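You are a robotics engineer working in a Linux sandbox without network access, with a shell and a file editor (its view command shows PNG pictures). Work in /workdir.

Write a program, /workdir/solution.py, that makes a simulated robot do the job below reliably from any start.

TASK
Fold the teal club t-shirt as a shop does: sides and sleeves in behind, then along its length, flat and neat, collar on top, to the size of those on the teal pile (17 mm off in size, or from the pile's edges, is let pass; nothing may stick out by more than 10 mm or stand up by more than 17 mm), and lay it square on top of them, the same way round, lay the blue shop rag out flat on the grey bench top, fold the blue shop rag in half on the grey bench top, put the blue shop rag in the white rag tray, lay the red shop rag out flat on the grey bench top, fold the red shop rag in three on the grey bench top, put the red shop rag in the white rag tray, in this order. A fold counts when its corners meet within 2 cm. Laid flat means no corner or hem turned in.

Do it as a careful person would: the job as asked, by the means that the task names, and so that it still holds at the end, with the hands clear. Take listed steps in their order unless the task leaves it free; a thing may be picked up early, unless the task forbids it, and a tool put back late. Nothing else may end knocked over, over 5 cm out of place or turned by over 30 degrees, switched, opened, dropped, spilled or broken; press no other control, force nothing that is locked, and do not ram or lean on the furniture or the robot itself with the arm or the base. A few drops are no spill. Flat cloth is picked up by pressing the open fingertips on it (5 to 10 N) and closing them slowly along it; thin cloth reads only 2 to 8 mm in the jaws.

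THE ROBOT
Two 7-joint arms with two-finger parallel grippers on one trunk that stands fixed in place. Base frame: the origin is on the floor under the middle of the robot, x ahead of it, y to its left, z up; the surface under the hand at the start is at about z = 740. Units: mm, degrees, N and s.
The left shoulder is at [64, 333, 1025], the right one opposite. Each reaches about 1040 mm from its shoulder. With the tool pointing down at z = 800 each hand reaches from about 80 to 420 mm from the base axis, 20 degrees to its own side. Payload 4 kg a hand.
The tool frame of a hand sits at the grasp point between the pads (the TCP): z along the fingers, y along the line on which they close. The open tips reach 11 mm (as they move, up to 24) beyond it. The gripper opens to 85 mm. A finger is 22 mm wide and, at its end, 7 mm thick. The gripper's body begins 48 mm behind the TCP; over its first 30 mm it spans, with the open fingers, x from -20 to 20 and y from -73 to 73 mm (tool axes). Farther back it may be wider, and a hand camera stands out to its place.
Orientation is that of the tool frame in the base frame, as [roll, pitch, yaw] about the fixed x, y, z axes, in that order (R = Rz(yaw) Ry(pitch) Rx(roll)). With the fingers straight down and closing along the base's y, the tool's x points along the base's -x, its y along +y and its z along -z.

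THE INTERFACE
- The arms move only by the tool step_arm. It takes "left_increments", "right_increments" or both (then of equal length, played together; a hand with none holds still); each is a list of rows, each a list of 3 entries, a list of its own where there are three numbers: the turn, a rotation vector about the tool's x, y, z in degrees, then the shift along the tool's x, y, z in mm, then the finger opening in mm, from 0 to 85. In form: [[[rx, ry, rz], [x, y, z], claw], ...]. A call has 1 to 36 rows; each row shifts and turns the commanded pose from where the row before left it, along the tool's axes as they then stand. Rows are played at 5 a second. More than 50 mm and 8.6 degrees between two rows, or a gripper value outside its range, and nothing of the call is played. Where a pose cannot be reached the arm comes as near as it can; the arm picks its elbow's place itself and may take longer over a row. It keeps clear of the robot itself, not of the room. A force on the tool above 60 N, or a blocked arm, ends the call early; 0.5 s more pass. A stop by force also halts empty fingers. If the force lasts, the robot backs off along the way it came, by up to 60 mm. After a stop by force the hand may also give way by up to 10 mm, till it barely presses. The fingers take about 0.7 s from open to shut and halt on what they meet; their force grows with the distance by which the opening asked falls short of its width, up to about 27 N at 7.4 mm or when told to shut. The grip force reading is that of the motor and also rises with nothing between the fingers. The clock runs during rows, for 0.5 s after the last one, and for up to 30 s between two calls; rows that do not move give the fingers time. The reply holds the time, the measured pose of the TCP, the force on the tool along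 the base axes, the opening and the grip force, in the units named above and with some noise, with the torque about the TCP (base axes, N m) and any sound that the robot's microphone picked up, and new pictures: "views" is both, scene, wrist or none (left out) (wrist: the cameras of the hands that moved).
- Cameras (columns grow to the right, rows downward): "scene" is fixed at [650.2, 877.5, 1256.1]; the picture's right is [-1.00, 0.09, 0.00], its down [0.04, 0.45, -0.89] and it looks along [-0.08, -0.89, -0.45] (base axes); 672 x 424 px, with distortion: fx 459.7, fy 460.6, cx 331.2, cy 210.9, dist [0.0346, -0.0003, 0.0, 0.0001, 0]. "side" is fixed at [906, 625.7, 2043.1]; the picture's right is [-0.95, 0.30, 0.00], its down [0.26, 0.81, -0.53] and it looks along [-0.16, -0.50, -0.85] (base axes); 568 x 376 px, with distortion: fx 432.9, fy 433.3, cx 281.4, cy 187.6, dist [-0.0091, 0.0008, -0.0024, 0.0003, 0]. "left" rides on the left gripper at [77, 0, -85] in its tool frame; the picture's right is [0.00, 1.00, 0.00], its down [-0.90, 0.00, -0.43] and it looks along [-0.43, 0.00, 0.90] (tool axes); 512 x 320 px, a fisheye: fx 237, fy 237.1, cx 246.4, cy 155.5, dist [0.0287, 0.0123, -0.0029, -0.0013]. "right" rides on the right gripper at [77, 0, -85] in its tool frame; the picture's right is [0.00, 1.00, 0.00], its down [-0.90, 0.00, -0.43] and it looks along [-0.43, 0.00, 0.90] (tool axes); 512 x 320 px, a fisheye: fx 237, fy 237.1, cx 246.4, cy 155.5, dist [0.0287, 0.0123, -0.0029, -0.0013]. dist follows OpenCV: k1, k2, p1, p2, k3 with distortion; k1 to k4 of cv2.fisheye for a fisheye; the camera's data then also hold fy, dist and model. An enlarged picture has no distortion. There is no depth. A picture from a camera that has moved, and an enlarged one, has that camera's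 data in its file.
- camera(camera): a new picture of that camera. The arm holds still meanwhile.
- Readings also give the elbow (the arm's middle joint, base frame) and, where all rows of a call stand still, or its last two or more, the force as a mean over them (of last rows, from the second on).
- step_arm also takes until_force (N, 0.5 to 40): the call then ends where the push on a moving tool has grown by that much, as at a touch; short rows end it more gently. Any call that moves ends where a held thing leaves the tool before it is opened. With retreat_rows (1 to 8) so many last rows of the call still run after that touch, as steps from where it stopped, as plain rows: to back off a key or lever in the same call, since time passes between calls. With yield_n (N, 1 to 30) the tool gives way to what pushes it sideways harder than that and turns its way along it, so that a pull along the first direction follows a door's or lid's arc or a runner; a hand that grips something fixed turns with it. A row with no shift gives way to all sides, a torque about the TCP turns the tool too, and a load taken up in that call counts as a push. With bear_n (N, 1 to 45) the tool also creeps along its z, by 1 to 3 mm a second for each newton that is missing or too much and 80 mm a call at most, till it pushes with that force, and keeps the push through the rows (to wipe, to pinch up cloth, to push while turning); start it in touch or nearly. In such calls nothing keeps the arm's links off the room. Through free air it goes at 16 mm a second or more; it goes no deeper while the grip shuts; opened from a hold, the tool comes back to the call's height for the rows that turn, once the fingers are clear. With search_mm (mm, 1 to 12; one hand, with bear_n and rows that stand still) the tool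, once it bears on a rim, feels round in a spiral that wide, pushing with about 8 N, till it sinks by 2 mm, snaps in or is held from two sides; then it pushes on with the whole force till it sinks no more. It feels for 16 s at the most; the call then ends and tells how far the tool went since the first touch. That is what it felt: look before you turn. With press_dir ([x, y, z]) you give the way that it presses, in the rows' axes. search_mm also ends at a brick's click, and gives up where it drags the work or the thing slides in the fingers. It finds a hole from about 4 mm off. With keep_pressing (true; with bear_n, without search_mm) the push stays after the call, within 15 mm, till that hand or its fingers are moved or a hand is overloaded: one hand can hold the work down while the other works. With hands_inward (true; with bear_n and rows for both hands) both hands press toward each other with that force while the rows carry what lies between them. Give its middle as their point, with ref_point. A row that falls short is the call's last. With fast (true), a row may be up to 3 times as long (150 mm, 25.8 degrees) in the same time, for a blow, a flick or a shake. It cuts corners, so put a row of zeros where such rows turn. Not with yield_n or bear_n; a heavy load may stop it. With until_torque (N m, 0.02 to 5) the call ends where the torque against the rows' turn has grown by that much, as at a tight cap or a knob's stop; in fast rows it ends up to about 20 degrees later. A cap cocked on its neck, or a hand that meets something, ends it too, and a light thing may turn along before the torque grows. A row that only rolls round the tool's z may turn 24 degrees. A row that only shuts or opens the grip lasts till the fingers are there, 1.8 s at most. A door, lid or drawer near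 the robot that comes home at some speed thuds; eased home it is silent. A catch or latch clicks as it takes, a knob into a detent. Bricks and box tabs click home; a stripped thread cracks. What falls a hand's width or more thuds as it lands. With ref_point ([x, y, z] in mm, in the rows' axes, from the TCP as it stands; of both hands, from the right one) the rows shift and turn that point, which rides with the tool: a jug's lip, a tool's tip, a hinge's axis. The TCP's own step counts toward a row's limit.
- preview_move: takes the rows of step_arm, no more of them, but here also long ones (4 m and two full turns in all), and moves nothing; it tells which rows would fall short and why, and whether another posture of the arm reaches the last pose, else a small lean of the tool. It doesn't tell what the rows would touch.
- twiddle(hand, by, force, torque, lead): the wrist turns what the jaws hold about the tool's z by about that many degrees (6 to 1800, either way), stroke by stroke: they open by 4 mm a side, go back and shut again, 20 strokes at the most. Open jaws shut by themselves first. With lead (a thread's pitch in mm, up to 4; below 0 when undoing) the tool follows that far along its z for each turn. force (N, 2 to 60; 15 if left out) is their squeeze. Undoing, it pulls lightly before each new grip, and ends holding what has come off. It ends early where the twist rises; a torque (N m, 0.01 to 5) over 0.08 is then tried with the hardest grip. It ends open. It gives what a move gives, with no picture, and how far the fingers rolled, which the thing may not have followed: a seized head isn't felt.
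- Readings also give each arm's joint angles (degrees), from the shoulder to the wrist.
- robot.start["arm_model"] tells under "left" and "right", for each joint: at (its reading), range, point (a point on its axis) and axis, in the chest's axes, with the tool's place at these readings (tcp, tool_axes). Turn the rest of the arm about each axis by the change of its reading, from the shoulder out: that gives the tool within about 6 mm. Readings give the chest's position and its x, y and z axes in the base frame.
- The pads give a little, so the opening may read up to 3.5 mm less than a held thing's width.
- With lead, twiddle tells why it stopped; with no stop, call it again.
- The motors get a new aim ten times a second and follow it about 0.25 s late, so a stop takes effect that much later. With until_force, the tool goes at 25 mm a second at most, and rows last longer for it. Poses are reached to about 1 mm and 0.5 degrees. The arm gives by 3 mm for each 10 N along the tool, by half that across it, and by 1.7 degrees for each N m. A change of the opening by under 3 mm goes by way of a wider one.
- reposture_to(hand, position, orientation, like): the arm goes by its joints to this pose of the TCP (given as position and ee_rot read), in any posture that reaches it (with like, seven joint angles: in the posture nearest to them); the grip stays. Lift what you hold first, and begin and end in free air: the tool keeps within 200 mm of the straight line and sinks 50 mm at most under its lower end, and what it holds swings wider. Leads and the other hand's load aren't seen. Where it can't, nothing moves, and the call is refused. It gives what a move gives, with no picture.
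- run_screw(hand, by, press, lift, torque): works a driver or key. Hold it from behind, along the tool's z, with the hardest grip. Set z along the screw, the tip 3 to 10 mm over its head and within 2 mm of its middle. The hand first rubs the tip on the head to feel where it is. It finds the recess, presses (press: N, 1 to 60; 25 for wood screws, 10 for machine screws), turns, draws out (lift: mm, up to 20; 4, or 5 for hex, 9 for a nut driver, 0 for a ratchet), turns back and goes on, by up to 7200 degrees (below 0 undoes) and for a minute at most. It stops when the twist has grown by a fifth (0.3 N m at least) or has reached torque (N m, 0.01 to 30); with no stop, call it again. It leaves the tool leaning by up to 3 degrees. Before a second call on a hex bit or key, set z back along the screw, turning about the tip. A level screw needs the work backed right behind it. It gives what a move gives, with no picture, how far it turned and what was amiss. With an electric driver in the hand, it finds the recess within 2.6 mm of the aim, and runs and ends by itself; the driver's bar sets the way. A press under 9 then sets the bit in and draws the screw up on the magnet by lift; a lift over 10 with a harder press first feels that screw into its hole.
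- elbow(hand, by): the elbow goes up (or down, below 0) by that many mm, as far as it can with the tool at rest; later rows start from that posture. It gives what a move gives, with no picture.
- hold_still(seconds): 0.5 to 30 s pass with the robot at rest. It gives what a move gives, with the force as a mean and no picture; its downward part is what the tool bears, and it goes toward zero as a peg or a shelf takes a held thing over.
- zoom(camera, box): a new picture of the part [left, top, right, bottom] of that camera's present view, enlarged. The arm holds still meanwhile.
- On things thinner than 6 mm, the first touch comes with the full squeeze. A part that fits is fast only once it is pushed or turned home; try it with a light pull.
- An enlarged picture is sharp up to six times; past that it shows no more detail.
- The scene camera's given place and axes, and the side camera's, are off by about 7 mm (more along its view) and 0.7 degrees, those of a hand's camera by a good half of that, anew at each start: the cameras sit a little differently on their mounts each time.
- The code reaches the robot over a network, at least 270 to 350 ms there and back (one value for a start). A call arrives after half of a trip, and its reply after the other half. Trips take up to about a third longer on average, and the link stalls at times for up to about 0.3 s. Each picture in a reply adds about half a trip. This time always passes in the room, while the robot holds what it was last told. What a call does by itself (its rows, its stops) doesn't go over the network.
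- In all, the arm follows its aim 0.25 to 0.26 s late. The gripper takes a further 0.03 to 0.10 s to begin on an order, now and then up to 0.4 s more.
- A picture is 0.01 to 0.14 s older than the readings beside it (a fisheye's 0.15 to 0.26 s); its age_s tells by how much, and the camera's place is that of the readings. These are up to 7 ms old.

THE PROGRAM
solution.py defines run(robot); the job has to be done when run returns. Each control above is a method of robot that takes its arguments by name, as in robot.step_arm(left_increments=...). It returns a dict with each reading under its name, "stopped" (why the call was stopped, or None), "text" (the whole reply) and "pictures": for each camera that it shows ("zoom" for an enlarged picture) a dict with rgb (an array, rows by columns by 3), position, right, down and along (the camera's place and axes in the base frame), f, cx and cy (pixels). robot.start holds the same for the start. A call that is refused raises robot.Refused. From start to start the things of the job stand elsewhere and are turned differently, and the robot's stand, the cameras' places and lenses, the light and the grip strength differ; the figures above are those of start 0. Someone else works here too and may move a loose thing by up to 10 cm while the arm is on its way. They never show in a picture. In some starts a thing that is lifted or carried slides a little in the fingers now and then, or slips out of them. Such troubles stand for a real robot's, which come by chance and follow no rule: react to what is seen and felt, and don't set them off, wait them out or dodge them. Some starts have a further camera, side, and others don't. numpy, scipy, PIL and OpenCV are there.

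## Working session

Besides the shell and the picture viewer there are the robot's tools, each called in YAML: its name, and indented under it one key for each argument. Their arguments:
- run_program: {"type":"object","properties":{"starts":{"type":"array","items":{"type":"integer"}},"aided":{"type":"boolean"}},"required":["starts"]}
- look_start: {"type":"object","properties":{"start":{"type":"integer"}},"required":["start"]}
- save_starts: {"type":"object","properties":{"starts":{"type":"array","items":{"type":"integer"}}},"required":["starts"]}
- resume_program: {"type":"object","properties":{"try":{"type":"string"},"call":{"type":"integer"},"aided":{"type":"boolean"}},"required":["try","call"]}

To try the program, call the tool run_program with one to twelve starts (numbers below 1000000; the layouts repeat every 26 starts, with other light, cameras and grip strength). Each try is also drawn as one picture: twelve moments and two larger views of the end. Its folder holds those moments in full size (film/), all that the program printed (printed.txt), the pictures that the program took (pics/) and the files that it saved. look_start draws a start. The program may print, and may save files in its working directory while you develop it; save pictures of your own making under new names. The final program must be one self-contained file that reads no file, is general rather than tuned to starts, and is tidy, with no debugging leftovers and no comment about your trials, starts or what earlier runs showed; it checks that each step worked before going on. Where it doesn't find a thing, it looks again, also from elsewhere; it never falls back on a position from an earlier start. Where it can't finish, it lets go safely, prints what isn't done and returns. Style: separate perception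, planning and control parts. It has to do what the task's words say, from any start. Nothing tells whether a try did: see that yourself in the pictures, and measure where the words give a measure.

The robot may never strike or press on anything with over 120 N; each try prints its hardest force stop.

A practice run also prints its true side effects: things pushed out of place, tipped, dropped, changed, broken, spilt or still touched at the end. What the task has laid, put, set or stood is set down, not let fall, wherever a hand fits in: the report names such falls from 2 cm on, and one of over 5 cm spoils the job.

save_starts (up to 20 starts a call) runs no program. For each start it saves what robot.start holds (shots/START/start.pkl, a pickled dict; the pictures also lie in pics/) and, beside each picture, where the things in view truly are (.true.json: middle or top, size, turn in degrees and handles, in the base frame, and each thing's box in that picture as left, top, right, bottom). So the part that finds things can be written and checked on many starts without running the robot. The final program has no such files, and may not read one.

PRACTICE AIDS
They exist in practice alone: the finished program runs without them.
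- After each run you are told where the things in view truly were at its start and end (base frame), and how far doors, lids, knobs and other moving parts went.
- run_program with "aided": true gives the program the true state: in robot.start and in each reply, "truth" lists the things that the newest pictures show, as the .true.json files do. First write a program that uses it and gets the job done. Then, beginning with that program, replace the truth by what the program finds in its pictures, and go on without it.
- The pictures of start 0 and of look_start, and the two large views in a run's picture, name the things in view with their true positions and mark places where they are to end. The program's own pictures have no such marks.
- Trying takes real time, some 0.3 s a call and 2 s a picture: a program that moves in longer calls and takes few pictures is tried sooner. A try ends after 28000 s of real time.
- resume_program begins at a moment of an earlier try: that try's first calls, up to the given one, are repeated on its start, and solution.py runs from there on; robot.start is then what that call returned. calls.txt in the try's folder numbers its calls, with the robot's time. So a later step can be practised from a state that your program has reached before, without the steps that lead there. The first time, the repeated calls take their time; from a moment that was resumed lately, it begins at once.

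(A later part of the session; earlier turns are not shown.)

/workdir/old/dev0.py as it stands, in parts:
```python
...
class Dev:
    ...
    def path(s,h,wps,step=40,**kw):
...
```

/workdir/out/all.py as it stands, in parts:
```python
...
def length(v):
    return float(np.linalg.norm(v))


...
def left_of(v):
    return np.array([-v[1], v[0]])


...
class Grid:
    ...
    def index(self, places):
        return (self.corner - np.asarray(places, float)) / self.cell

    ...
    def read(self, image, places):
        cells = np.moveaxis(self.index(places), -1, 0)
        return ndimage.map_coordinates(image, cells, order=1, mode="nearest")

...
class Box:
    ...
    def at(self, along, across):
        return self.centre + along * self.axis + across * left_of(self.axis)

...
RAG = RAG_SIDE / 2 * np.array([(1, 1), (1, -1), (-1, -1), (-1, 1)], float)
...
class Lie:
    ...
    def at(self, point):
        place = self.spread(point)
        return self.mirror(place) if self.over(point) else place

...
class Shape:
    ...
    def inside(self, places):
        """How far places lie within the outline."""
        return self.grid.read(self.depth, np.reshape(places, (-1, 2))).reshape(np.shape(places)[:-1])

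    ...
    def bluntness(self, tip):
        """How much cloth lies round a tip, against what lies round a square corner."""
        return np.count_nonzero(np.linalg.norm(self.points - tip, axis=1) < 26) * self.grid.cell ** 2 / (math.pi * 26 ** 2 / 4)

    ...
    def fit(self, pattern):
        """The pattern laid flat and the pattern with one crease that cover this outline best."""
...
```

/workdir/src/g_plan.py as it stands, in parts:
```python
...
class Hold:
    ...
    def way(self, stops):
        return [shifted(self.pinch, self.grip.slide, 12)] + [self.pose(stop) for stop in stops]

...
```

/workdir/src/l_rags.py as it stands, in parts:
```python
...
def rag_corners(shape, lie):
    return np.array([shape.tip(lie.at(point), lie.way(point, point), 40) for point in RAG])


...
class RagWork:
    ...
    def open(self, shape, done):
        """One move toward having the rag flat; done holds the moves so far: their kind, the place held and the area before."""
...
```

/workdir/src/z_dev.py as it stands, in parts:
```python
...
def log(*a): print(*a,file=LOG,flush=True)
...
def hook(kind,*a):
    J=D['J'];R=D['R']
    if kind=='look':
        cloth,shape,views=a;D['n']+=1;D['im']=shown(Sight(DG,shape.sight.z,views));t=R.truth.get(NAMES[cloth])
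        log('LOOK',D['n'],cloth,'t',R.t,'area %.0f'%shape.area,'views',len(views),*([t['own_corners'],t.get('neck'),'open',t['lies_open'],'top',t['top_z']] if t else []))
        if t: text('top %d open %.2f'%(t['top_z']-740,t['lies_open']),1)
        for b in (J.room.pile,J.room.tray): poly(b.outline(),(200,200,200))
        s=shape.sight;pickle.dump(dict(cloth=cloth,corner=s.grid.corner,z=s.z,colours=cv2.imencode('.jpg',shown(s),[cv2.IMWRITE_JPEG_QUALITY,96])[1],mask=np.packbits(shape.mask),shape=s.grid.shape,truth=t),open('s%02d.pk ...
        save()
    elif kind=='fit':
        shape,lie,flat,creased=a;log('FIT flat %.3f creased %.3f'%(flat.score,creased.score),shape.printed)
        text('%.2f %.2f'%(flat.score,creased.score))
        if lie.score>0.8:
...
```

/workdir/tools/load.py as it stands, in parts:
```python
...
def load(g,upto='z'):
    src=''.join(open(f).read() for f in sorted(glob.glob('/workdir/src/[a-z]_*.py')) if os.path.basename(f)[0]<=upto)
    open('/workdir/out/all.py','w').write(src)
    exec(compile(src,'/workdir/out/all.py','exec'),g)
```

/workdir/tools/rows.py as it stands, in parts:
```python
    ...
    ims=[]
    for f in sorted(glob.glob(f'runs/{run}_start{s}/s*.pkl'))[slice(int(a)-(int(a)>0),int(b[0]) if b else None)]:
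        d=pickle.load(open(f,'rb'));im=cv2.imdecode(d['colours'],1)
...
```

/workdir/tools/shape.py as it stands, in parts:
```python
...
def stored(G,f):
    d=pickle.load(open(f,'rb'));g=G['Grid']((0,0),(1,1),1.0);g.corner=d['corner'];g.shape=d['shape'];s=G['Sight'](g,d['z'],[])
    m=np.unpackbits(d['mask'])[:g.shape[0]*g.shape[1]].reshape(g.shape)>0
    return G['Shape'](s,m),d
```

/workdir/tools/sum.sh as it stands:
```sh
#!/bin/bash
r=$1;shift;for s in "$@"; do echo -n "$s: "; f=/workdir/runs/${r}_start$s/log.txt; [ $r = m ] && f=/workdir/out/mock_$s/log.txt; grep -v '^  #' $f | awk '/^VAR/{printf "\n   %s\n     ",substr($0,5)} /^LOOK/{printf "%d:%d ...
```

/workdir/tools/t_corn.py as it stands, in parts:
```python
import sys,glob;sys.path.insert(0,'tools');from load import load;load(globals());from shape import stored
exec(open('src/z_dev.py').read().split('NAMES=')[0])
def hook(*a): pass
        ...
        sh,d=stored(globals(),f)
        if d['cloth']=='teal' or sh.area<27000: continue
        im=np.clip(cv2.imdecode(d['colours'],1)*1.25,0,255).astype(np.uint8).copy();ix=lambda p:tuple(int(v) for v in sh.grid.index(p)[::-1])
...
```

run_program:
  starts: [0,1,2,3,5,7,8,9,11,14,15,19]
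  aided: true

```text
start 0: the program ran to its end; ended at 619 s after 198 calls; force stops 0; side effects: none; picture: runs/021_start0/film.png
truly, at the start (base frame, mm): teal club t-shirt middle [408.0, 25.0, 772.0], its own corners (two of the hem, then the upper outer ends) [[396.0, 103.0, 741.0], [411.0, 32.0, 741.0], [314.0, -33.0, 741.0], [479.0, 86.0, 741.0]], the middle of its top edge [393.0, -61.0, 745.0], 21% lying open; blue shop rag middle [627.0, 401.0, 756.0], its own corners [[677.0, 325.0, 741.0], [665.0, 438.0, 741.0], [523.0, 416.0, 741.0], [551.0, 303.0, 741.0]], 31% lying open; grey bench top top [610.0, -10.0, 740.0], turned -90.0 degrees; white rag tray top [341.0, -432.0, 744.0], turned -89.0 degrees; red shop rag middle [587.0, -444.0, 761.0], its own corners [[574.0, -444.0, 741.0], [520.0, -406.0, 761.0], [517.0, -448.0, 768.0], [705.0, -503.0, 752.0]], 22% lying open; white rag tray middle [341.0, -432.0, 754.0], turned -89.0 degrees
truly, at the end (base frame, mm): teal club t-shirt middle [805.0, -7.0, 752.0], its own corners (two of the hem, then the upper outer ends) [[916.0, -26.0, 742.0], [720.0, -31.0, 741.0], [811.0, -198.0, 746.0], [849.0, 222.0, 746.0]], the middle of its top edge [794.0, -14.0, 752.0], 39% lying open; blue shop rag middle [330.0, -437.0, 751.0], its own corners [[412.0, -550.0, 745.0], [373.0, -285.0, 749.0], [393.0, -337.0, 745.0], [316.0, -591.0, 745.0]], 48% lying open; grey bench top top [610.0, -10.0, 740.0], turned -90.0 degrees; white rag tray top [341.0, -431.0, 744.0], turned -89.0 degrees; red shop rag middle [587.0, -444.0, 761.0], its own corners [[574.0, -444.0, 741.0], [520.0, -406.0, 761.0], [517.0, -448.0, 768.0], [705.0, -503.0, 752.0]], 22% lying open; white rag tray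 middle [341.0, -431.0, 754.0], turned -89.0 degrees; folded club t-shirt middle [369.0, 433.0, 771.0], turned -77.0 degrees; folded club t-shirt middle [380.0, 445.0, 750.0], turned -80.0 degrees

start 1: the program ran to its end; ended at 211 s after 68 calls; force stops 1, the hardest at 60 N; side effects: none; picture: runs/021_start1/film.png
truly, at the start (base frame, mm): teal club t-shirt middle [425.0, 122.0, 772.0], its own corners (two of the hem, then the upper outer ends) [[420.0, 201.0, 741.0], [429.0, 129.0, 741.0], [327.0, 72.0, 741.0], [502.0, 178.0, 741.0]], the middle of its top edge [403.0, 38.0, 745.0], 20% lying open; blue shop rag middle [637.0, 501.0, 773.0], its own corners [[694.0, 435.0, 766.0], [668.0, 539.0, 741.0], [542.0, 518.0, 782.0], [592.0, 403.0, 742.0]], 32% lying open; grey bench top top [610.0, 90.0, 740.0], turned -90.0 degrees; white rag tray top [335.0, -296.0, 744.0], turned -86.0 degrees; red shop rag middle [587.0, -344.0, 761.0], its own corners [[575.0, -344.0, 741.0], [520.0, -306.0, 761.0], [517.0, -348.0, 768.0], [706.0, -402.0, 752.0]], 22% lying open; white rag tray middle [335.0, -296.0, 754.0], turned -86.0 degrees
truly, at the end (base frame, mm): teal club t-shirt middle [815.0, 42.0, 755.0], its own corners (two of the hem, then the upper outer ends) [[850.0, 93.0, 742.0], [742.0, -146.0, 742.0], [799.0, -114.0, 741.0], [867.0, 245.0, 754.0]], the middle of its top edge [878.0, 17.0, 742.0], 38% lying open; blue shop rag middle [637.0, 501.0, 773.0], its own corners [[694.0, 435.0, 766.0], [668.0, 539.0, 741.0], [542.0, 518.0, 782.0], [592.0, 403.0, 742.0]], 32% lying open; grey bench top top [610.0, 90.0, 740.0], turned -90.0 degrees; white rag tray top [335.0, -298.0, 744.0], turned -86.0 degrees; red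 shop rag middle [525.0, 26.0, 743.0], its own corners [[648.0, 77.0, 744.0], [666.0, -89.0, 741.0], [399.0, -107.0, 741.0], [394.0, 143.0, 757.0]], 84% lying open; white rag tray middle [335.0, -298.0, 754.0], turned -86.0 degrees

start 2: the program ran to its end; ended at 438 s after 148 calls; force stops 0; side effects: none; picture: runs/021_start2/film.png
truly, at the start (base frame, mm): teal club t-shirt middle [433.0, 114.0, 772.0], its own corners (two of the hem, then the upper outer ends) [[422.0, 192.0, 741.0], [436.0, 121.0, 741.0], [338.0, 57.0, 741.0], [505.0, 174.0, 741.0]], the middle of its top edge [417.0, 28.0, 745.0], 20% lying open; blue shop rag middle [627.0, 501.0, 756.0], its own corners [[677.0, 425.0, 741.0], [665.0, 538.0, 741.0], [523.0, 516.0, 741.0], [551.0, 403.0, 741.0]], 31% lying open; grey bench top top [610.0, 90.0, 740.0], turned -90.0 degrees; white rag tray top [324.0, -340.0, 744.0], turned -93.0 degrees; red shop rag middle [587.0, -344.0, 761.0], its own corners [[574.0, -344.0, 741.0], [520.0, -306.0, 761.0], [517.0, -348.0, 768.0], [705.0, -403.0, 752.0]], 22% lying open; white rag tray middle [324.0, -340.0, 754.0], turned -93.0 degrees
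truly, at the end (base frame, mm): teal club t-shirt middle [813.0, 66.0, 754.0], its own corners (two of the hem, then the upper outer ends) [[818.0, 92.0, 743.0], [735.0, -125.0, 742.0], [826.0, -96.0, 741.0], [859.0, 259.0, 750.0]], the middle of its top edge [881.0, 33.0, 745.0], 38% lying open; blue shop rag middle [765.0, 15.0, 772.0], its own corners [[722.0, -97.0, 741.0], [745.0, 151.0, 755.0], [760.0, 155.0, 764.0], [750.0, -88.0, 758.0]], 29% lying open; grey bench top top [610.0, 90.0, 740.0], turned -90.0 degrees; white rag tray top [324.0, -340.0, 744.0], turned -93.0 degrees; red shop rag middle [587.0, -344.0, 761.0], its own corners [[574.0, -344.0, 741.0], [523.0, -299.0, 758.0], [517.0, -348.0, 768.0], [706.0, -403.0, 752.0]], 23% lying open; white rag tray middle [324.0, -340.0, 754.0], turned -93.0 degrees

start 3: the program ran to its end; ended at 557 s after 188 calls; force stops 0; side effects: none; picture: runs/021_start3/film.png
truly, at the start (base frame, mm): teal club t-shirt middle [436.0, 49.0, 772.0], its own corners (two of the hem, then the upper outer ends) [[433.0, 128.0, 741.0], [440.0, 56.0, 741.0], [337.0, 1.0, 741.0], [514.0, 102.0, 741.0]], the middle of its top edge [412.0, -35.0, 745.0], 20% lying open; blue shop rag middle [634.0, 394.0, 762.0], its own corners [[681.0, 325.0, 743.0], [665.0, 438.0, 741.0], [538.0, 431.0, 794.0], [563.0, 297.0, 741.0]], 27% lying open; grey bench top top [610.0, -10.0, 740.0], turned -90.0 degrees; white rag tray top [334.0, -434.0, 744.0], turned -95.0 degrees; red shop rag middle [587.0, -444.0, 761.0], its own corners [[574.0, -444.0, 741.0], [520.0, -406.0, 761.0], [517.0, -448.0, 768.0], [705.0, -503.0, 752.0]], 22% lying open; white rag tray middle [334.0, -434.0, 754.0], turned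 -95.0 degrees
truly, at the end (base frame, mm): teal club t-shirt middle [816.0, 50.0, 753.0], its own corners (two of the hem, then the upper outer ends) [[827.0, 88.0, 742.0], [760.0, -157.0, 742.0], [827.0, -116.0, 756.0], [860.0, 247.0, 741.0]], the middle of its top edge [897.0, 24.0, 743.0], 42% lying open; blue shop rag middle [634.0, 394.0, 762.0], its own corners [[681.0, 325.0, 743.0], [665.0, 438.0, 741.0], [538.0, 431.0, 794.0], [563.0, 297.0, 741.0]], 27% lying open; grey bench top top [610.0, -10.0, 740.0], turned -90.0 degrees; white rag tray top [334.0, -434.0, 744.0], turned -95.0 degrees; red shop rag middle [478.0, 25.0, 745.0], its own corners [[529.0, 161.0, 741.0], [529.0, -101.0, 741.0], [499.0, -94.0, 741.0], [402.0, 126.0, 745.0]], 38% lying open; white rag tray middle [334.0, -434.0, 754.0], turned -95.0 degrees; folded club t-shirt middle [452.0, 399.0, 771.0], turned -98.0 degrees; folded club t-shirt middle [462.0, 396.0, 750.0], turned -101.0 degrees

start 5: the program ran to its end; ended at 583 s after 189 calls; force stops 0; side effects: none; picture: runs/021_start5/film.png
truly, at the start (base frame, mm): teal club t-shirt middle [407.0, 43.0, 772.0], its own corners (two of the hem, then the upper outer ends) [[400.0, 122.0, 741.0], [411.0, 50.0, 741.0], [310.0, -9.0, 741.0], [483.0, 100.0, 741.0]], the middle of its top edge [387.0, -41.0, 745.0], 21% lying open; blue shop rag middle [629.0, 398.0, 758.0], its own corners [[679.0, 325.0, 741.0], [665.0, 438.0, 741.0], [529.0, 420.0, 758.0], [556.0, 297.0, 741.0]], 29% lying open; grey bench top top [610.0, -10.0, 740.0], turned -90.0 degrees; white rag tray top [321.0, -431.0, 744.0], turned -89.0 degrees; red shop rag middle [587.0, -444.0, 761.0], its own corners [[574.0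, -444.0, 741.0], [520.0, -406.0, 761.0], [517.0, -448.0, 768.0], [705.0, -503.0, 752.0]], 22% lying open; white rag tray middle [321.0, -431.0, 754.0], turned -89.0 degrees
truly, at the end (base frame, mm): teal club t-shirt middle [811.0, 8.0, 753.0], its own corners (two of the hem, then the upper outer ends) [[880.0, -10.0, 742.0], [707.0, -51.0, 741.0], [827.0, -173.0, 741.0], [847.0, 247.0, 744.0]], the middle of its top edge [797.0, 4.0, 759.0], 40% lying open; blue shop rag middle [312.0, -411.0, 747.0], its own corners [[389.0, -543.0, 750.0], [364.0, -528.0, 750.0], [362.0, -284.0, 768.0], [355.0, -277.0, 745.0]], 51% lying open; grey bench top top [610.0, -10.0, 740.0], turned -90.0 degrees; white rag tray top [321.0, -428.0, 744.0], turned -89.0 degrees; red shop rag middle [587.0, -444.0, 761.0], its own corners [[574.0, -444.0, 741.0], [520.0, -406.0, 761.0], [517.0, -448.0, 768.0], [705.0, -503.0, 752.0]], 22% lying open; white rag tray middle [321.0, -428.0, 754.0], turned -89.0 degrees; folded club t-shirt middle [407.0, 396.0, 771.0], turned -95.0 degrees; folded club t-shirt middle [417.0, 394.0, 750.0], turned -98.0 degrees

start 7: the program ran to its end; ended at 459 s after 159 calls; force stops 0; side effects: none; picture: runs/021_start7/film.png
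truly, at the start (base frame, mm): teal club t-shirt middle [444.0, 90.0, 772.0], its own corners (two of the hem, then the upper outer ends) [[439.0, 169.0, 741.0], [448.0, 97.0, 741.0], [346.0, 40.0, 741.0], [521.0, 146.0, 741.0]], the middle of its top edge [423.0, 6.0, 745.0], 20% lying open; blue shop rag middle [627.0, 451.0, 756.0], its own corners [[677.0, 375.0, 741.0], [665.0, 488.0, 741.0], [523.0, 466.0, 741.0], [551.0, 353.0, 741.0]], 31% lying open; grey bench top top [610.0, 40.0, 740.0], turned -90.0 degrees; white rag tray top [320.0, -361.0, 744.0], turned -90.0 degrees; red shop rag middle [587.0, -394.0, 761.0], its own corners [[574.0, -394.0, 741.0], [520.0, -356.0, 761.0], [517.0, -398.0, 768.0], [705.0, -453.0, 752.0]], 22% lying open; white rag tray middle [320.0, -361.0, 754.0], turned -90.0 degrees
truly, at the end (base frame, mm): teal club t-shirt middle [821.0, 12.0, 753.0], its own corners (two of the hem, then the upper outer ends) [[932.0, -22.0, 742.0], [711.0, -41.0, 741.0], [812.0, -95.0, 748.0], [851.0, 246.0, 751.0]], the middle of its top edge [808.0, 6.0, 754.0], 38% lying open; blue shop rag middle [627.0, 451.0, 756.0], its own corners [[677.0, 375.0, 741.0], [665.0, 488.0, 741.0], [523.0, 466.0, 741.0], [551.0, 353.0, 741.0]], 31% lying open; grey bench top top [610.0, 40.0, 740.0], turned -90.0 degrees; white rag tray top [320.0, -361.0, 744.0], turned -90.0 degrees; red shop rag middle [308.0, -340.0, 752.0], its own corners [[311.0, -200.0, 745.0], [240.0, -442.0, 745.0], [367.0, -494.0, 747.0], [367.0, -250.0, 745.0]], 47% lying open; white rag tray middle [320.0, -361.0, 754.0], turned -90.0 degrees; folded club t-shirt middle [379.0, 468.0, 771.0], turned -62.0 degrees; folded club t-shirt middle [385.0, 473.0, 750.0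], turned -65.0 degrees

start 8: the program ran to its end; ended at 546 s after 178 calls; force stops 0; side effects: none; picture: runs/021_start8/film.png
truly, at the start (base frame, mm): teal club t-shirt middle [430.0, 137.0, 772.0], its own corners (two of the hem, then the upper outer ends) [[428.0, 216.0, 741.0], [434.0, 144.0, 741.0], [330.0, 91.0, 741.0], [509.0, 189.0, 741.0]], the middle of its top edge [405.0, 54.0, 745.0], 21% lying open; blue shop rag middle [636.0, 497.0, 765.0], its own corners [[679.0, 426.0, 741.0], [665.0, 538.0, 741.0], [529.0, 528.0, 786.0], [575.0, 391.0, 750.0]], 27% lying open; grey bench top top [610.0, 90.0, 740.0], turned -90.0 degrees; white rag tray top [328.0, -214.0, 744.0], turned 87.0 degrees; red shop rag middle [587.0, -344.0, 761.0], its own corners [[575.0, -344.0, 741.0], [520.0, -306.0, 761.0], [517.0, -348.0, 768.0], [706.0, -402.0, 752.0]], 22% lying open; white rag tray middle [328.0, -214.0, 754.0], turned 87.0 degrees
truly, at the end (base frame, mm): teal club t-shirt middle [817.0, 47.0, 753.0], its own corners (two of the hem, then the upper outer ends) [[816.0, 84.0, 742.0], [756.0, -152.0, 742.0], [819.0, -125.0, 745.0], [860.0, 238.0, 752.0]], the middle of its top edge [892.0, 18.0, 745.0], 40% lying open; blue shop rag middle [476.0, 26.0, 748.0], its own corners [[561.0, -88.0, 741.0], [550.0, 144.0, 741.0], [502.0, 175.0, 742.0], [525.0, -97.0, 741.0]], 49% lying open; grey bench top top [610.0, 90.0, 740.0], turned -90.0 degrees; white rag tray top [328.0, -214.0, 744.0], turned 87.0 degrees; red shop rag middle [587.0, -344.0, 761.0], its own corners [[575.0, -344.0, 741.0], [520.0, -306.0, 761.0], [517.0, -348.0, 768.0], [706.0, -402.0, 752.0]], 22% lying open; white rag tray middle [328.0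, -214.0, 754.0], turned 87.0 degrees; folded club t-shirt middle [465.0, 477.0, 771.0], turned -90.0 degrees; folded club t-shirt middle [476.0, 479.0, 750.0], turned -93.0 degrees

start 9: the program ran to its end; ended at 525 s after 176 calls; force stops 0; side effects: none; picture: runs/021_start9/film.png
truly, at the start (base frame, mm): teal club t-shirt middle [431.0, 111.0, 772.0], its own corners (two of the hem, then the upper outer ends) [[419.0, 189.0, 741.0], [434.0, 118.0, 741.0], [336.0, 54.0, 741.0], [503.0, 172.0, 741.0]], the middle of its top edge [415.0, 26.0, 745.0], 21% lying open; blue shop rag middle [627.0, 501.0, 756.0], its own corners [[677.0, 425.0, 741.0], [665.0, 538.0, 741.0], [523.0, 516.0, 741.0], [551.0, 403.0, 741.0]], 31% lying open; grey bench top top [610.0, 90.0, 740.0], turned -90.0 degrees; white rag tray top [327.0, -319.0, 744.0], turned -90.0 degrees; red shop rag middle [587.0, -344.0, 761.0], its own corners [[575.0, -344.0, 741.0], [520.0, -306.0, 761.0], [517.0, -348.0, 768.0], [706.0, -402.0, 752.0]], 22% lying open; white rag tray middle [327.0, -319.0, 754.0], turned -90.0 degrees
truly, at the end (base frame, mm): teal club t-shirt middle [815.0, -11.0, 753.0], its own corners (two of the hem, then the upper outer ends) [[930.0, -40.0, 742.0], [683.0, -46.0, 741.0], [839.0, -219.0, 749.0], [840.0, 217.0, 743.0]], the middle of its top edge [798.0, -11.0, 756.0], 40% lying open; blue shop rag middle [627.0, 501.0, 756.0], its own corners [[677.0, 425.0, 741.0], [665.0, 538.0, 741.0], [523.0, 516.0, 741.0], [551.0, 403.0, 741.0]], 31% lying open; grey bench top top [610.0, 90.0, 740.0], turned -90.0 degrees; white rag tray top [317.0, -342.0, 744.0], turned -89.0 degrees; red shop rag middle [609.0, 62.0,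 743.0], its own corners [[637.0, -118.0, 746.0], [543.0, 96.0, 743.0], [635.0, 249.0, 751.0], [494.0, 51.0, 759.0]], 60% lying open; white rag tray middle [317.0, -342.0, 754.0], turned -89.0 degrees

start 11: the program ran to its end; ended at 616 s after 204 calls; force stops 0; side effects: none; picture: runs/021_start11/film.png
truly, at the start (base frame, mm): teal club t-shirt middle [435.0, 107.0, 772.0], its own corners (two of the hem, then the upper outer ends) [[425.0, 185.0, 741.0], [438.0, 114.0, 741.0], [339.0, 51.0, 741.0], [508.0, 167.0, 741.0]], the middle of its top edge [418.0, 22.0, 745.0], 20% lying open; blue shop rag middle [630.0, 498.0, 758.0], its own corners [[680.0, 426.0, 741.0], [665.0, 538.0, 741.0], [529.0, 522.0, 776.0], [560.0, 395.0, 741.0]], 30% lying open; grey bench top top [610.0, 90.0, 740.0], turned -90.0 degrees; white rag tray top [333.0, -304.0, 744.0], turned -87.0 degrees; red shop rag middle [587.0, -344.0, 761.0], its own corners [[575.0, -344.0, 741.0], [520.0, -306.0, 761.0], [517.0, -348.0, 768.0], [706.0, -402.0, 752.0]], 22% lying open; white rag tray middle [333.0, -304.0, 754.0], turned -87.0 degrees
truly, at the end (base frame, mm): teal club t-shirt middle [816.0, 53.0, 753.0], its own corners (two of the hem, then the upper outer ends) [[815.0, 72.0, 742.0], [750.0, -165.0, 742.0], [816.0, -108.0, 750.0], [851.0, 242.0, 741.0]], the middle of its top edge [918.0, 48.0, 742.0], 42% lying open; blue shop rag middle [330.0, -306.0, 748.0], its own corners [[350.0, -162.0, 745.0], [380.0, -183.0, 746.0], [406.0, -442.0, 745.0], [409.0, -416.0, 747.0]], 50% lying open; grey bench top top [610.0, 90.0, 740.0], turned -90.0 degrees; white rag tray top [328.0, -326.0, 744.0], turned -85.0 degrees; red shop rag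 middle [587.0, -344.0, 761.0], its own corners [[575.0, -344.0, 741.0], [520.0, -306.0, 761.0], [517.0, -348.0, 768.0], [706.0, -402.0, 752.0]], 22% lying open; white rag tray middle [328.0, -326.0, 754.0], turned -85.0 degrees; folded club t-shirt middle [406.0, 486.0, 771.0], turned -119.0 degrees; folded club t-shirt middle [415.0, 489.0, 750.0], turned -122.0 degrees

start 14: the program ran to its end; ended at 93 s after 36 calls; force stops 0; side effects: none; picture: runs/021_start14/film.png
truly, at the start (base frame, mm): teal club t-shirt middle [459.0, 107.0, 772.0], its own corners (two of the hem, then the upper outer ends) [[455.0, 186.0, 741.0], [463.0, 114.0, 741.0], [361.0, 58.0, 741.0], [536.0, 162.0, 741.0]], the middle of its top edge [437.0, 23.0, 745.0], 21% lying open; blue shop rag middle [632.0, 497.0, 758.0], its own corners [[680.0, 425.0, 742.0], [664.0, 538.0, 741.0], [535.0, 525.0, 776.0], [551.0, 403.0, 741.0]], 29% lying open; grey bench top top [610.0, 90.0, 740.0], turned -90.0 degrees; white rag tray top [413.0, -166.0, 744.0], turned 15.0 degrees; red shop rag middle [587.0, -344.0, 761.0], its own corners [[575.0, -344.0, 741.0], [520.0, -306.0, 761.0], [517.0, -348.0, 768.0], [706.0, -402.0, 752.0]], 22% lying open; white rag tray middle [413.0, -166.0, 754.0], turned 15.0 degrees
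truly, at the end (base frame, mm): teal club t-shirt middle [812.0, -10.0, 754.0], its own corners (two of the hem, then the upper outer ends) [[906.0, -30.0, 742.0], [736.0, -38.0, 741.0], [789.0, -146.0, 747.0], [841.0, 220.0, 743.0]], the middle of its top edge [803.0, -20.0, 761.0], 37% lying open; blue shop rag middle [632.0, 497.0, 758.0], its own corners [[680.0, 425.0, 742.0], [664.0, 538.0, 741.0], [535.0, 525.0, 776.0], [551.0, 403.0, 741.0]], 29% lying open; grey bench top top [610.0, 90.0, 740.0], turned -90.0 degrees; white rag tray top [413.0, -166.0, 744.0], turned 15.0 degrees; red shop rag middle [488.0, 245.0, 754.0], its own corners [[599.0, 270.0, 741.0], [386.0, 365.0, 742.0], [529.0, 267.0, 741.0], [593.0, 192.0, 746.0]], 41% lying open; white rag tray middle [413.0, -166.0, 754.0], turned 15.0 degrees; folded club t-shirt middle [421.0, 488.0, 771.0], turned -90.0 degrees; folded club t-shirt middle [431.0, 491.0, 750.0], turned -92.0 degrees

start 15: the program ran to its end; ended at 629 s after 202 calls; force stops 0; side effects: none; picture: runs/021_start15/film.png
truly, at the start (base frame, mm): teal club t-shirt middle [393.0, 112.0, 772.0], its own corners (two of the hem, then the upper outer ends) [[373.0, 189.0, 741.0], [395.0, 119.0, 741.0], [306.0, 44.0, 741.0], [457.0, 181.0, 741.0]], the middle of its top edge [387.0, 25.0, 745.0], 20% lying open; blue shop rag middle [639.0, 495.0, 767.0], its own corners [[680.0, 426.0, 743.0], [665.0, 538.0, 741.0], [528.0, 517.0, 782.0], [576.0, 401.0, 743.0]], 26% lying open; grey bench top top [610.0, 90.0, 740.0], turned -90.0 degrees; white rag tray top [343.0, -280.0, 744.0], turned -90.0 degrees; red shop rag middle [587.0, -344.0, 761.0], its own corners [[575.0, -344.0,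 741.0], [520.0, -306.0, 761.0], [517.0, -348.0, 768.0], [706.0, -402.0, 752.0]], 22% lying open; white rag tray middle [343.0, -280.0, 754.0], turned -90.0 degrees
truly, at the end (base frame, mm): teal club t-shirt middle [817.0, 60.0, 753.0], its own corners (two of the hem, then the upper outer ends) [[807.0, 90.0, 742.0], [760.0, -145.0, 742.0], [803.0, -97.0, 741.0], [844.0, 262.0, 741.0]], the middle of its top edge [896.0, 33.0, 743.0], 42% lying open; blue shop rag middle [339.0, -269.0, 750.0], its own corners [[388.0, -403.0, 745.0], [353.0, -148.0, 750.0], [392.0, -134.0, 745.0], [395.0, -391.0, 763.0]], 48% lying open; grey bench top top [610.0, 90.0, 740.0], turned -90.0 degrees; white rag tray top [332.0, -281.0, 744.0], turned -91.0 degrees; red shop rag middle [587.0, -344.0, 761.0], its own corners [[575.0, -344.0, 741.0], [521.0, -307.0, 762.0], [518.0, -349.0, 769.0], [706.0, -403.0, 753.0]], 22% lying open; white rag tray middle [332.0, -281.0, 754.0], turned -91.0 degrees; folded club t-shirt middle [498.0, 536.0, 771.0], turned -94.0 degrees; folded club t-shirt middle [508.0, 535.0, 750.0], turned -97.0 degrees

start 19: the program ran to its end; ended at 596 s after 196 calls; force stops 0; side effects: none; picture: runs/021_start19/film.png
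truly, at the start (base frame, mm): teal club t-shirt middle [409.0, 120.0, 772.0], its own corners (two of the hem, then the upper outer ends) [[398.0, 198.0, 741.0], [412.0, 127.0, 741.0], [314.0, 63.0, 741.0], [481.0, 180.0, 741.0]], the middle of its top edge [392.0, 34.0, 745.0], 21% lying open; blue shop rag middle [630.0, 498.0, 758.0], its own corners [[679.0, 425.0, 742.0], [665.0, 538.0, 741.0], [531.0, 528.0, 759.0], [562.0, 396.0, 741.0]], 29% lying open; grey bench top top [610.0, 90.0, 740.0], turned -90.0 degrees; white rag tray top [340.0, -200.0, 744.0], turned -91.0 degrees; red shop rag middle [587.0, -344.0, 761.0], its own corners [[574.0, -344.0, 741.0], [520.0, -306.0, 761.0], [517.0, -348.0, 768.0], [705.0, -403.0, 752.0]], 22% lying open; white rag tray middle [340.0, -200.0, 754.0], turned -91.0 degrees
truly, at the end (base frame, mm): teal club t-shirt middle [816.0, 40.0, 754.0], its own corners (two of the hem, then the upper outer ends) [[833.0, 65.0, 742.0], [741.0, -158.0, 742.0], [775.0, -111.0, 741.0], [840.0, 238.0, 741.0]], the middle of its top edge [904.0, 18.0, 745.0], 39% lying open; blue shop rag middle [630.0, 498.0, 758.0], its own corners [[679.0, 425.0, 742.0], [665.0, 538.0, 741.0], [531.0, 528.0, 759.0], [562.0, 396.0, 741.0]], 29% lying open; grey bench top top [610.0, 90.0, 740.0], turned -90.0 degrees; white rag tray top [340.0, -200.0, 744.0], turned -91.0 degrees; red shop rag middle [355.0, -199.0, 748.0], its own corners [[425.0, -83.0, 762.0], [417.0, -68.0, 766.0], [416.0, -333.0, 755.0], [381.0, -336.0, 745.0]], 53% lying open; white rag tray middle [340.0, -200.0, 754.0], turned -91.0 degrees; folded club t-shirt middle [406.0, 483.0, 771.0], turned -107.0 degrees; folded club t-shirt middle [416.0, 484.0, 750.0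], turned -109.0 degrees
```

```bash
cd /workdir; tools/sum.sh 021 0 1 2 3 5 7 8 9 11 14 15 19; sed -i 's/sh.area<27000/sh.area<1000/' tools/t_corn.py; python3 tools/t_corn.py 021 0.36 0 2 5 8 11 15
```

```text
0: 1:30 draw 2:58 
   blue {} {'carry': 'ends', 'uforth': 0, 'toff': 0}
     3:22 draw 4:60 hem-sq 5:74 FLAT hem-dg + ![the fingers are empty] 6:73 hem-dg + 7:73 FLAT hem-al 8:68 part-sq55 9:74 hem-dg55 + 10:73 hem-sqp3 ![the fingers are empty] 11:16 draw 12:22 draw 13:30 draw 14:35 slant + ![the fingers are empty] 15:36 slant 16:47 part-sqp3 + ![the blue rag does not come to lie flat] 17:72 fold 18:37 put 19:36 put 20:35 
1: 1:30 draw 2:57 
   red {} {'carry': 'ends', 'uforth': 0, 'toff': 0}
     3:17 draw 4:35 slant 5:56 hem-sq 6:63 hem-dg ![the fingers are empty] 7:63 hem-dg hem-dg ![stopped in row 12 (right hand): the force on t] 8:63 
2: 1:30 draw 2:57 
   blue {'carry': 'ends', 'dip': 3, 'uforth': 0, 'toff': 0} {}
     3:22 draw 4:51 hem-dg 5:75 hem-al + 6:72 hem-sq55 7:72 hem-dg55 + 8:74 hem-sqp3 9:74 hem-sq 10:74 hem-dg 11:73 hem-al 12:64 hem-sq55 13:72 hem-dg55 ![an arm fell short] 14:23 
3: 1:30 draw 2:62 
   red {'carry': 'ends', 'dip': 3, 'uforth': 0, 'toff': 0} {}
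     3:16 draw 4:49 hem-dg 5:74 hem-al + 6:68 hem-sq55 7:74 hem-dg55 ![the fingers are empty] 8:74 hem-dg55 9:74 hem-sqp3 10:74 hem-sq 11:75 hem-dg 12:74 hem-al + 13:69 hem-sq55 14:73 hem-dg55 15:73 hem-sqp3 + 16:69 hem-sq ![the red rag does not come to lie flat] 17:68 fold 18:30 put 19:28 ![the hands cannot put the red rag in the tray] 
5: 1:30 draw 2:59 
   blue {'cw': 36, 'cd': 24, 'dip': 3, 'cslide': 1, 'uback': 28} {'carry': 'ends', 'dip': 6, 'uforth': 0, 'toff': 0}
     3:22 draw 4:28 draw 5:22 draw + 6:34 hem-al 7:45 part-sq55 8:53 draw 9:31 draw 10:45 part-dg55 11:73 hem-sqp3 12:74 hem-sq 13:74 hem-dg 14:73 hem-al 15:64 hem-sq55 16:72 hem-dg55 ![the blue rag does not come to lie flat] 17:73 fold 18:37 put 19:37 put 20:36 
7: 1:30 draw 2:57 
   red {'cw': 36, 'cd': 24, 'dip': 3, 'cslide': 1, 'uback': 28} {'carry': 'ends', 'dip': 6, 'uforth': 0, 'toff': 0}
     3:16 draw 4:38 slant 5:57 hem-al 6:71 FLAT hem-sq55 7:73 FLAT hem-dg55 + 8:74 hem-sqp3 + 9:72 hem-sq 10:74 hem-dg 11:74 hem-al + 12:66 part-sq55 13:73 FLAT fold 14:35 put 15:39 put 16:34 
8: 1:30 draw 2:61 
   blue {'carry': 'ends', 'dip': 5, 'uforth': 0, 'toff': -25} {'dip': 3, 'cslide': 1}
     3:22 draw 4:27 draw 5:28 slant 6:33 draw + 7:40 slant 8:53 part-sq55 9:73 hem-dg55 ![the fingers are empty] 10:71 part-dg55 11:74 part-sqp3 ![the fingers are empty] 12:68 part-sqp3 13:74 hem-sq 14:72 hem-dg part-dg part-dg 15:74 hem-al + 16:70 hem-sq55 hem-sq55 ![the blue rag does not come to lie flat] 17:68 fold 18:41 put 19:36 ![the hands cannot put the blue rag in the tray] 
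9: 1:30 draw 2:59 
   red {'carry': 'ends', 'dip': 5, 'uforth': 0, 'toff': 0} {'dip': 3, 'cslide': 1}
     3:17 draw 4:35 slant + 5:54 hem-sq55 6:60 hem-dg55 7:75 FLAT hem-sqp3 + 8:75 hem-sq 9:75 hem-dg 10:74 hem-al + 11:74 hem-sq55 12:74 hem-dg55 ![the fingers are empty] 13:74 hem-dg55 + 14:74 part-sqp3 + 15:71 part-sq part-sq 16:74 slant ![the red rag does not come to lie flat] 17:44 
11: 1:30 draw 2:63 
   blue {'cs': 110, 'dip': 2, 'cslide': 0.5} {'carry': 'ends', 'dip': 3, 'uforth': 0, 'toff': 0}
     3:22 draw 4:42 hem-dg55 5:63 hem-sqp3 + 6:73 hem-sq 7:73 hem-dg 8:74 hem-al 9:73 hem-sq55 10:72 hem-dg55 11:69 part-sqp3 + 12:73 hem-sq 13:74 hem-dg + 14:73 hem-al + 15:72 part-sq55 16:73 hem-dg55 ![the blue rag does not come to lie flat] 17:72 fold 18:37 put 19:37 put 20:36 
14: 1:30 draw 2:56 
   red {'cs': 110, 'dip': 2, 'cslide': 0.5} {'carry': 'ends', 'dip': 3, 'uforth': 0, 'toff': 0}
     3:17 draw ![an arm fell short] 4:31 
15: 1:30 draw 2:62 
   blue {'carry': 'ends', 'cw': 40, 'cd': 28, 'dip': 2, 'uback': 30, 'uforth': 0, 'toff': 0} {'cs': 110, 'uback': 30}
     3:21 draw 4:34 draw 5:58 hem-sqp3 + 6:73 hem-sq 7:71 hem-dg 8:71 hem-al 9:68 hem-sq55 hem-sq55 10:75 FLAT hem-dg55 + 11:75 hem-sqp3 12:75 hem-sq 13:74 hem-dg + 14:73 hem-al + 15:72 part-sq55 16:74 part-dg55 part-dg55 + ![the blue rag does not come to lie flat] 17:73 fold 18:37 put 19:32 put 20:34 
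19: 1:30 draw 2:59 
   red {'carry': 'ends', 'cw': 40, 'cd': 28, 'dip': 2, 'uback': 30, 'uforth': 0, 'toff': 0} {'cs': 110, 'uback': 30}
     3:16 draw 4:38 slant 5:55 hem-sqp3 6:74 hem-sq 7:75 hem-dg 8:74 hem-al 9:73 hem-sq55 10:75 FLAT hem-dg55 11:75 hem-sqp3 + 12:70 hem-sq 13:73 hem-dg 14:69 hem-al + 15:66 hem-sq55 16:68 hem-dg55 ![the red rag does not come to lie flat] 17:71 fold 18:34 put 19:30 put 20:38 
```

View /workdir/out/c.png

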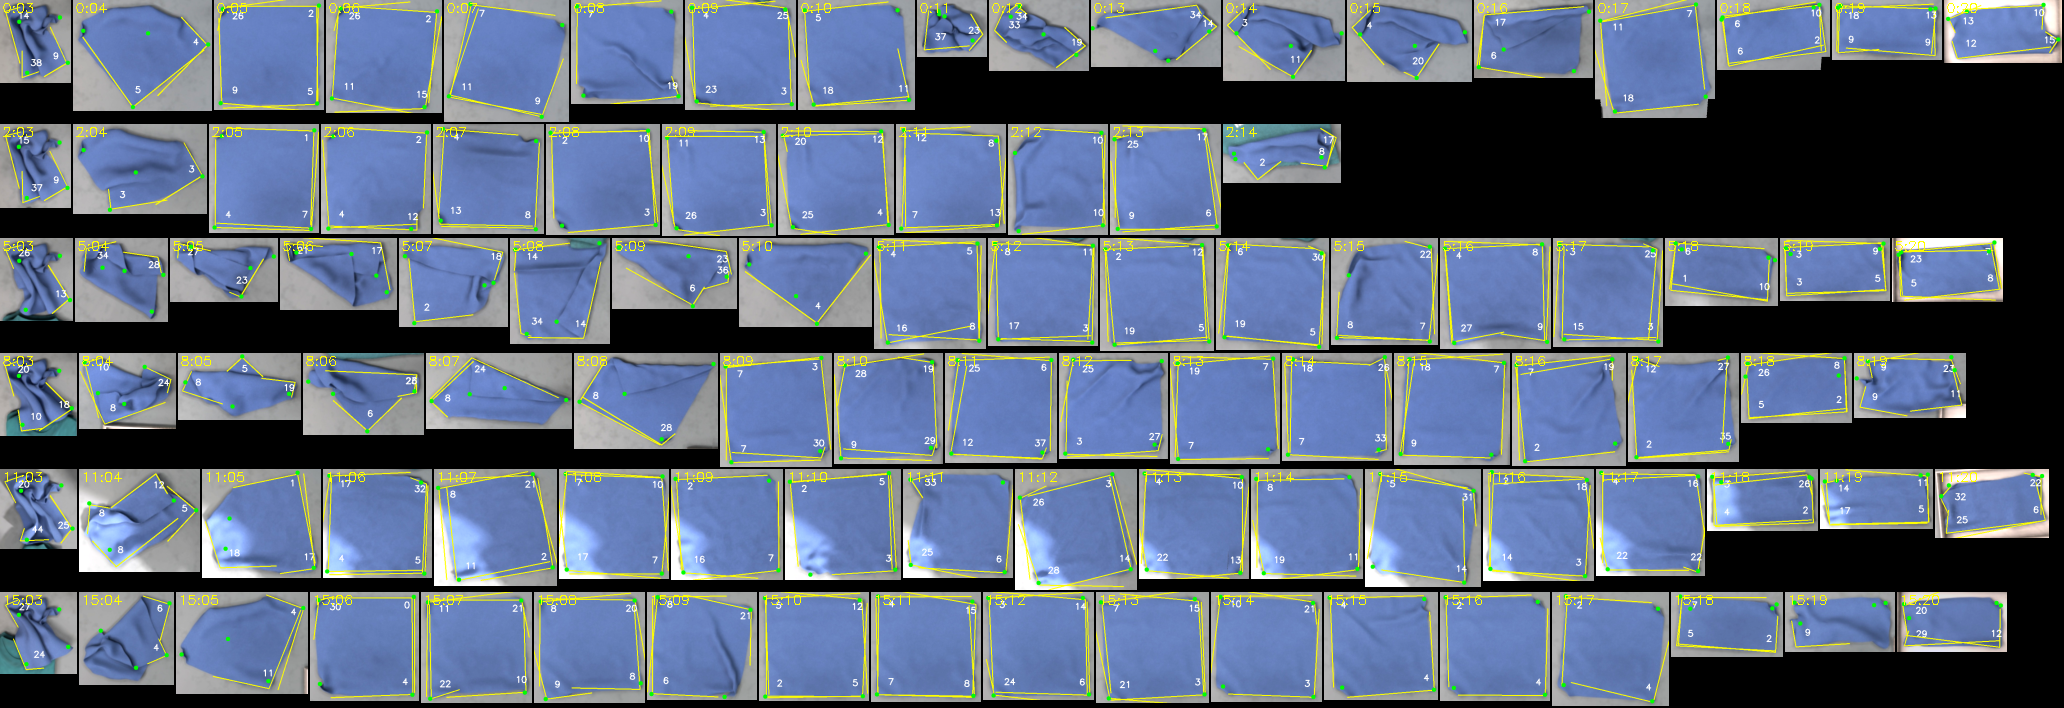

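```bash
cd /workdir; cat > tools/t_cs.py <<'E'
import sys,glob,re;sys.path.insert(0,'tools');from load import load;load(globals());from shape import stored
exec(open('src/z_dev.py').read().split('NAMES=')[0])
def hook(*a): pass
run=sys.argv[1];OUT=[]
for s in sys.argv[2:]:
    L=[l for l in open(f'runs/{run}_start{s}/log.txt') if not l.startswith('  #')];info={};cur={}
    for l in L:
        if l.startswith('KIND'): cur=dict(kind='-'.join(l.split()[1:3]))
        if l.startswith('PLAN'): cur['ends']=[np.array(m.split(),float) for m in re.findall(r'-> \[([^\]]*)\]',l)]
        if l.startswith('PINCHED'): cur['w']=l.split()[1:]
        if l.startswith('LAID'): cur['w2']=l.split()[1:]
        if l.startswith('LOOK'): info[int(l.split()[1])]=cur;cur={}
    for f in sorted(glob.glob(f'runs/{run}_start{s}/s*.pkl')):
        sh,d=stored(globals(),f);n=int(f[-6:-4]);I=info.get(n,{})
        if d['cloth']=='teal' or sh.area<62000: continue
        lie=sh.fit(RAG)[0];C=rag_corners(sh,lie);T=np.array(d['truth']['own_corners']);im=cv2.imdecode(d['colours'],1)
        for c,p in zip(C,RAG):
            t=T[np.linalg.norm(T[:,:2]-c,axis=1).argmin()];out=lie.way(p,p);lead=[i for i,e in enumerate(I.get('ends',[])) if length(e-c)<75]
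            q=c-out*22;P=q+np.stack(np.meshgrid(np.linspace(45,-45,120),np.linspace(45,-45,120),indexing='ij'),-1)@np.array([out,left_of(out)])
            crop=cv2.remap(im,sh.grid.index(P)[...,::-1].astype(np.float32),None,cv2.INTER_CUBIC)
            tp=(45-np.array([(t[:2]-q)@out,(t[:2]-q)@left_of(out)]))*120/90
            OUT.append(dict(s=s,n=n,kind=I.get('kind'),lead=bool(lead),w=I.get('w',[0,0])[lead[0]] if lead else '',ok='w2' in I,inset=float(sh.inside(t[:2])),back=float((lie.at(p)-t[:2])@out),z=t[2]-740,blunt=sh.bluntness(c),crop=crop,tp=tp,cloth=d['cloth'],area=sh.area,open=d['truth']['lies_open']))
pickle.dump(OUT,open(f'out/cs_{run}.pkl','wb'))
E
cat > tools/t_cv.py <<'E'
import sys,pickle,cv2,numpy as np
O=[o for o in pickle.load(open(f'out/cs_{sys.argv[1]}.pkl','rb')) if eval(sys.argv[2],dict(o))];O.sort(key=lambda o:str(o['kind']));ims=[]
for o in O:
    im=np.clip(o['crop']*1.4,0,255).astype(np.uint8).copy();cv2.circle(im,(int(o['tp'][1]),int(o['tp'][0])),2,(0,255,0),-1)
    cv2.putText(im,'%s:%d %s'%(o['s'],o['n'],str(o['kind']).replace('hem-','').replace('part','p')),(1,10),0,0.38,(0,0,0),1);cv2.putText(im,'z%d b%.2f w%s'%(o['z'],o['blunt'],o['w']),(1,116),0,0.38,(0,255,255),1);ims.append(im)
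n=int(sys.argv[3]) if len(sys.argv)>3 else 14;ims+=[ims[0]*0]*(-len(ims)%n);cv2.imwrite('out/c.png',np.vstack([np.hstack(ims[i:i+n]) for i in range(0,len(ims),n)]));print(len(O))
E
python3 tools/t_cs.py 021 0 1 2 3 5 7 8 9 11 15 19; python3 tools/t_cv.py 021 "lead and ok and 'hem-al'!=kind and 'hem' in kind" 13
```

```text
131
```

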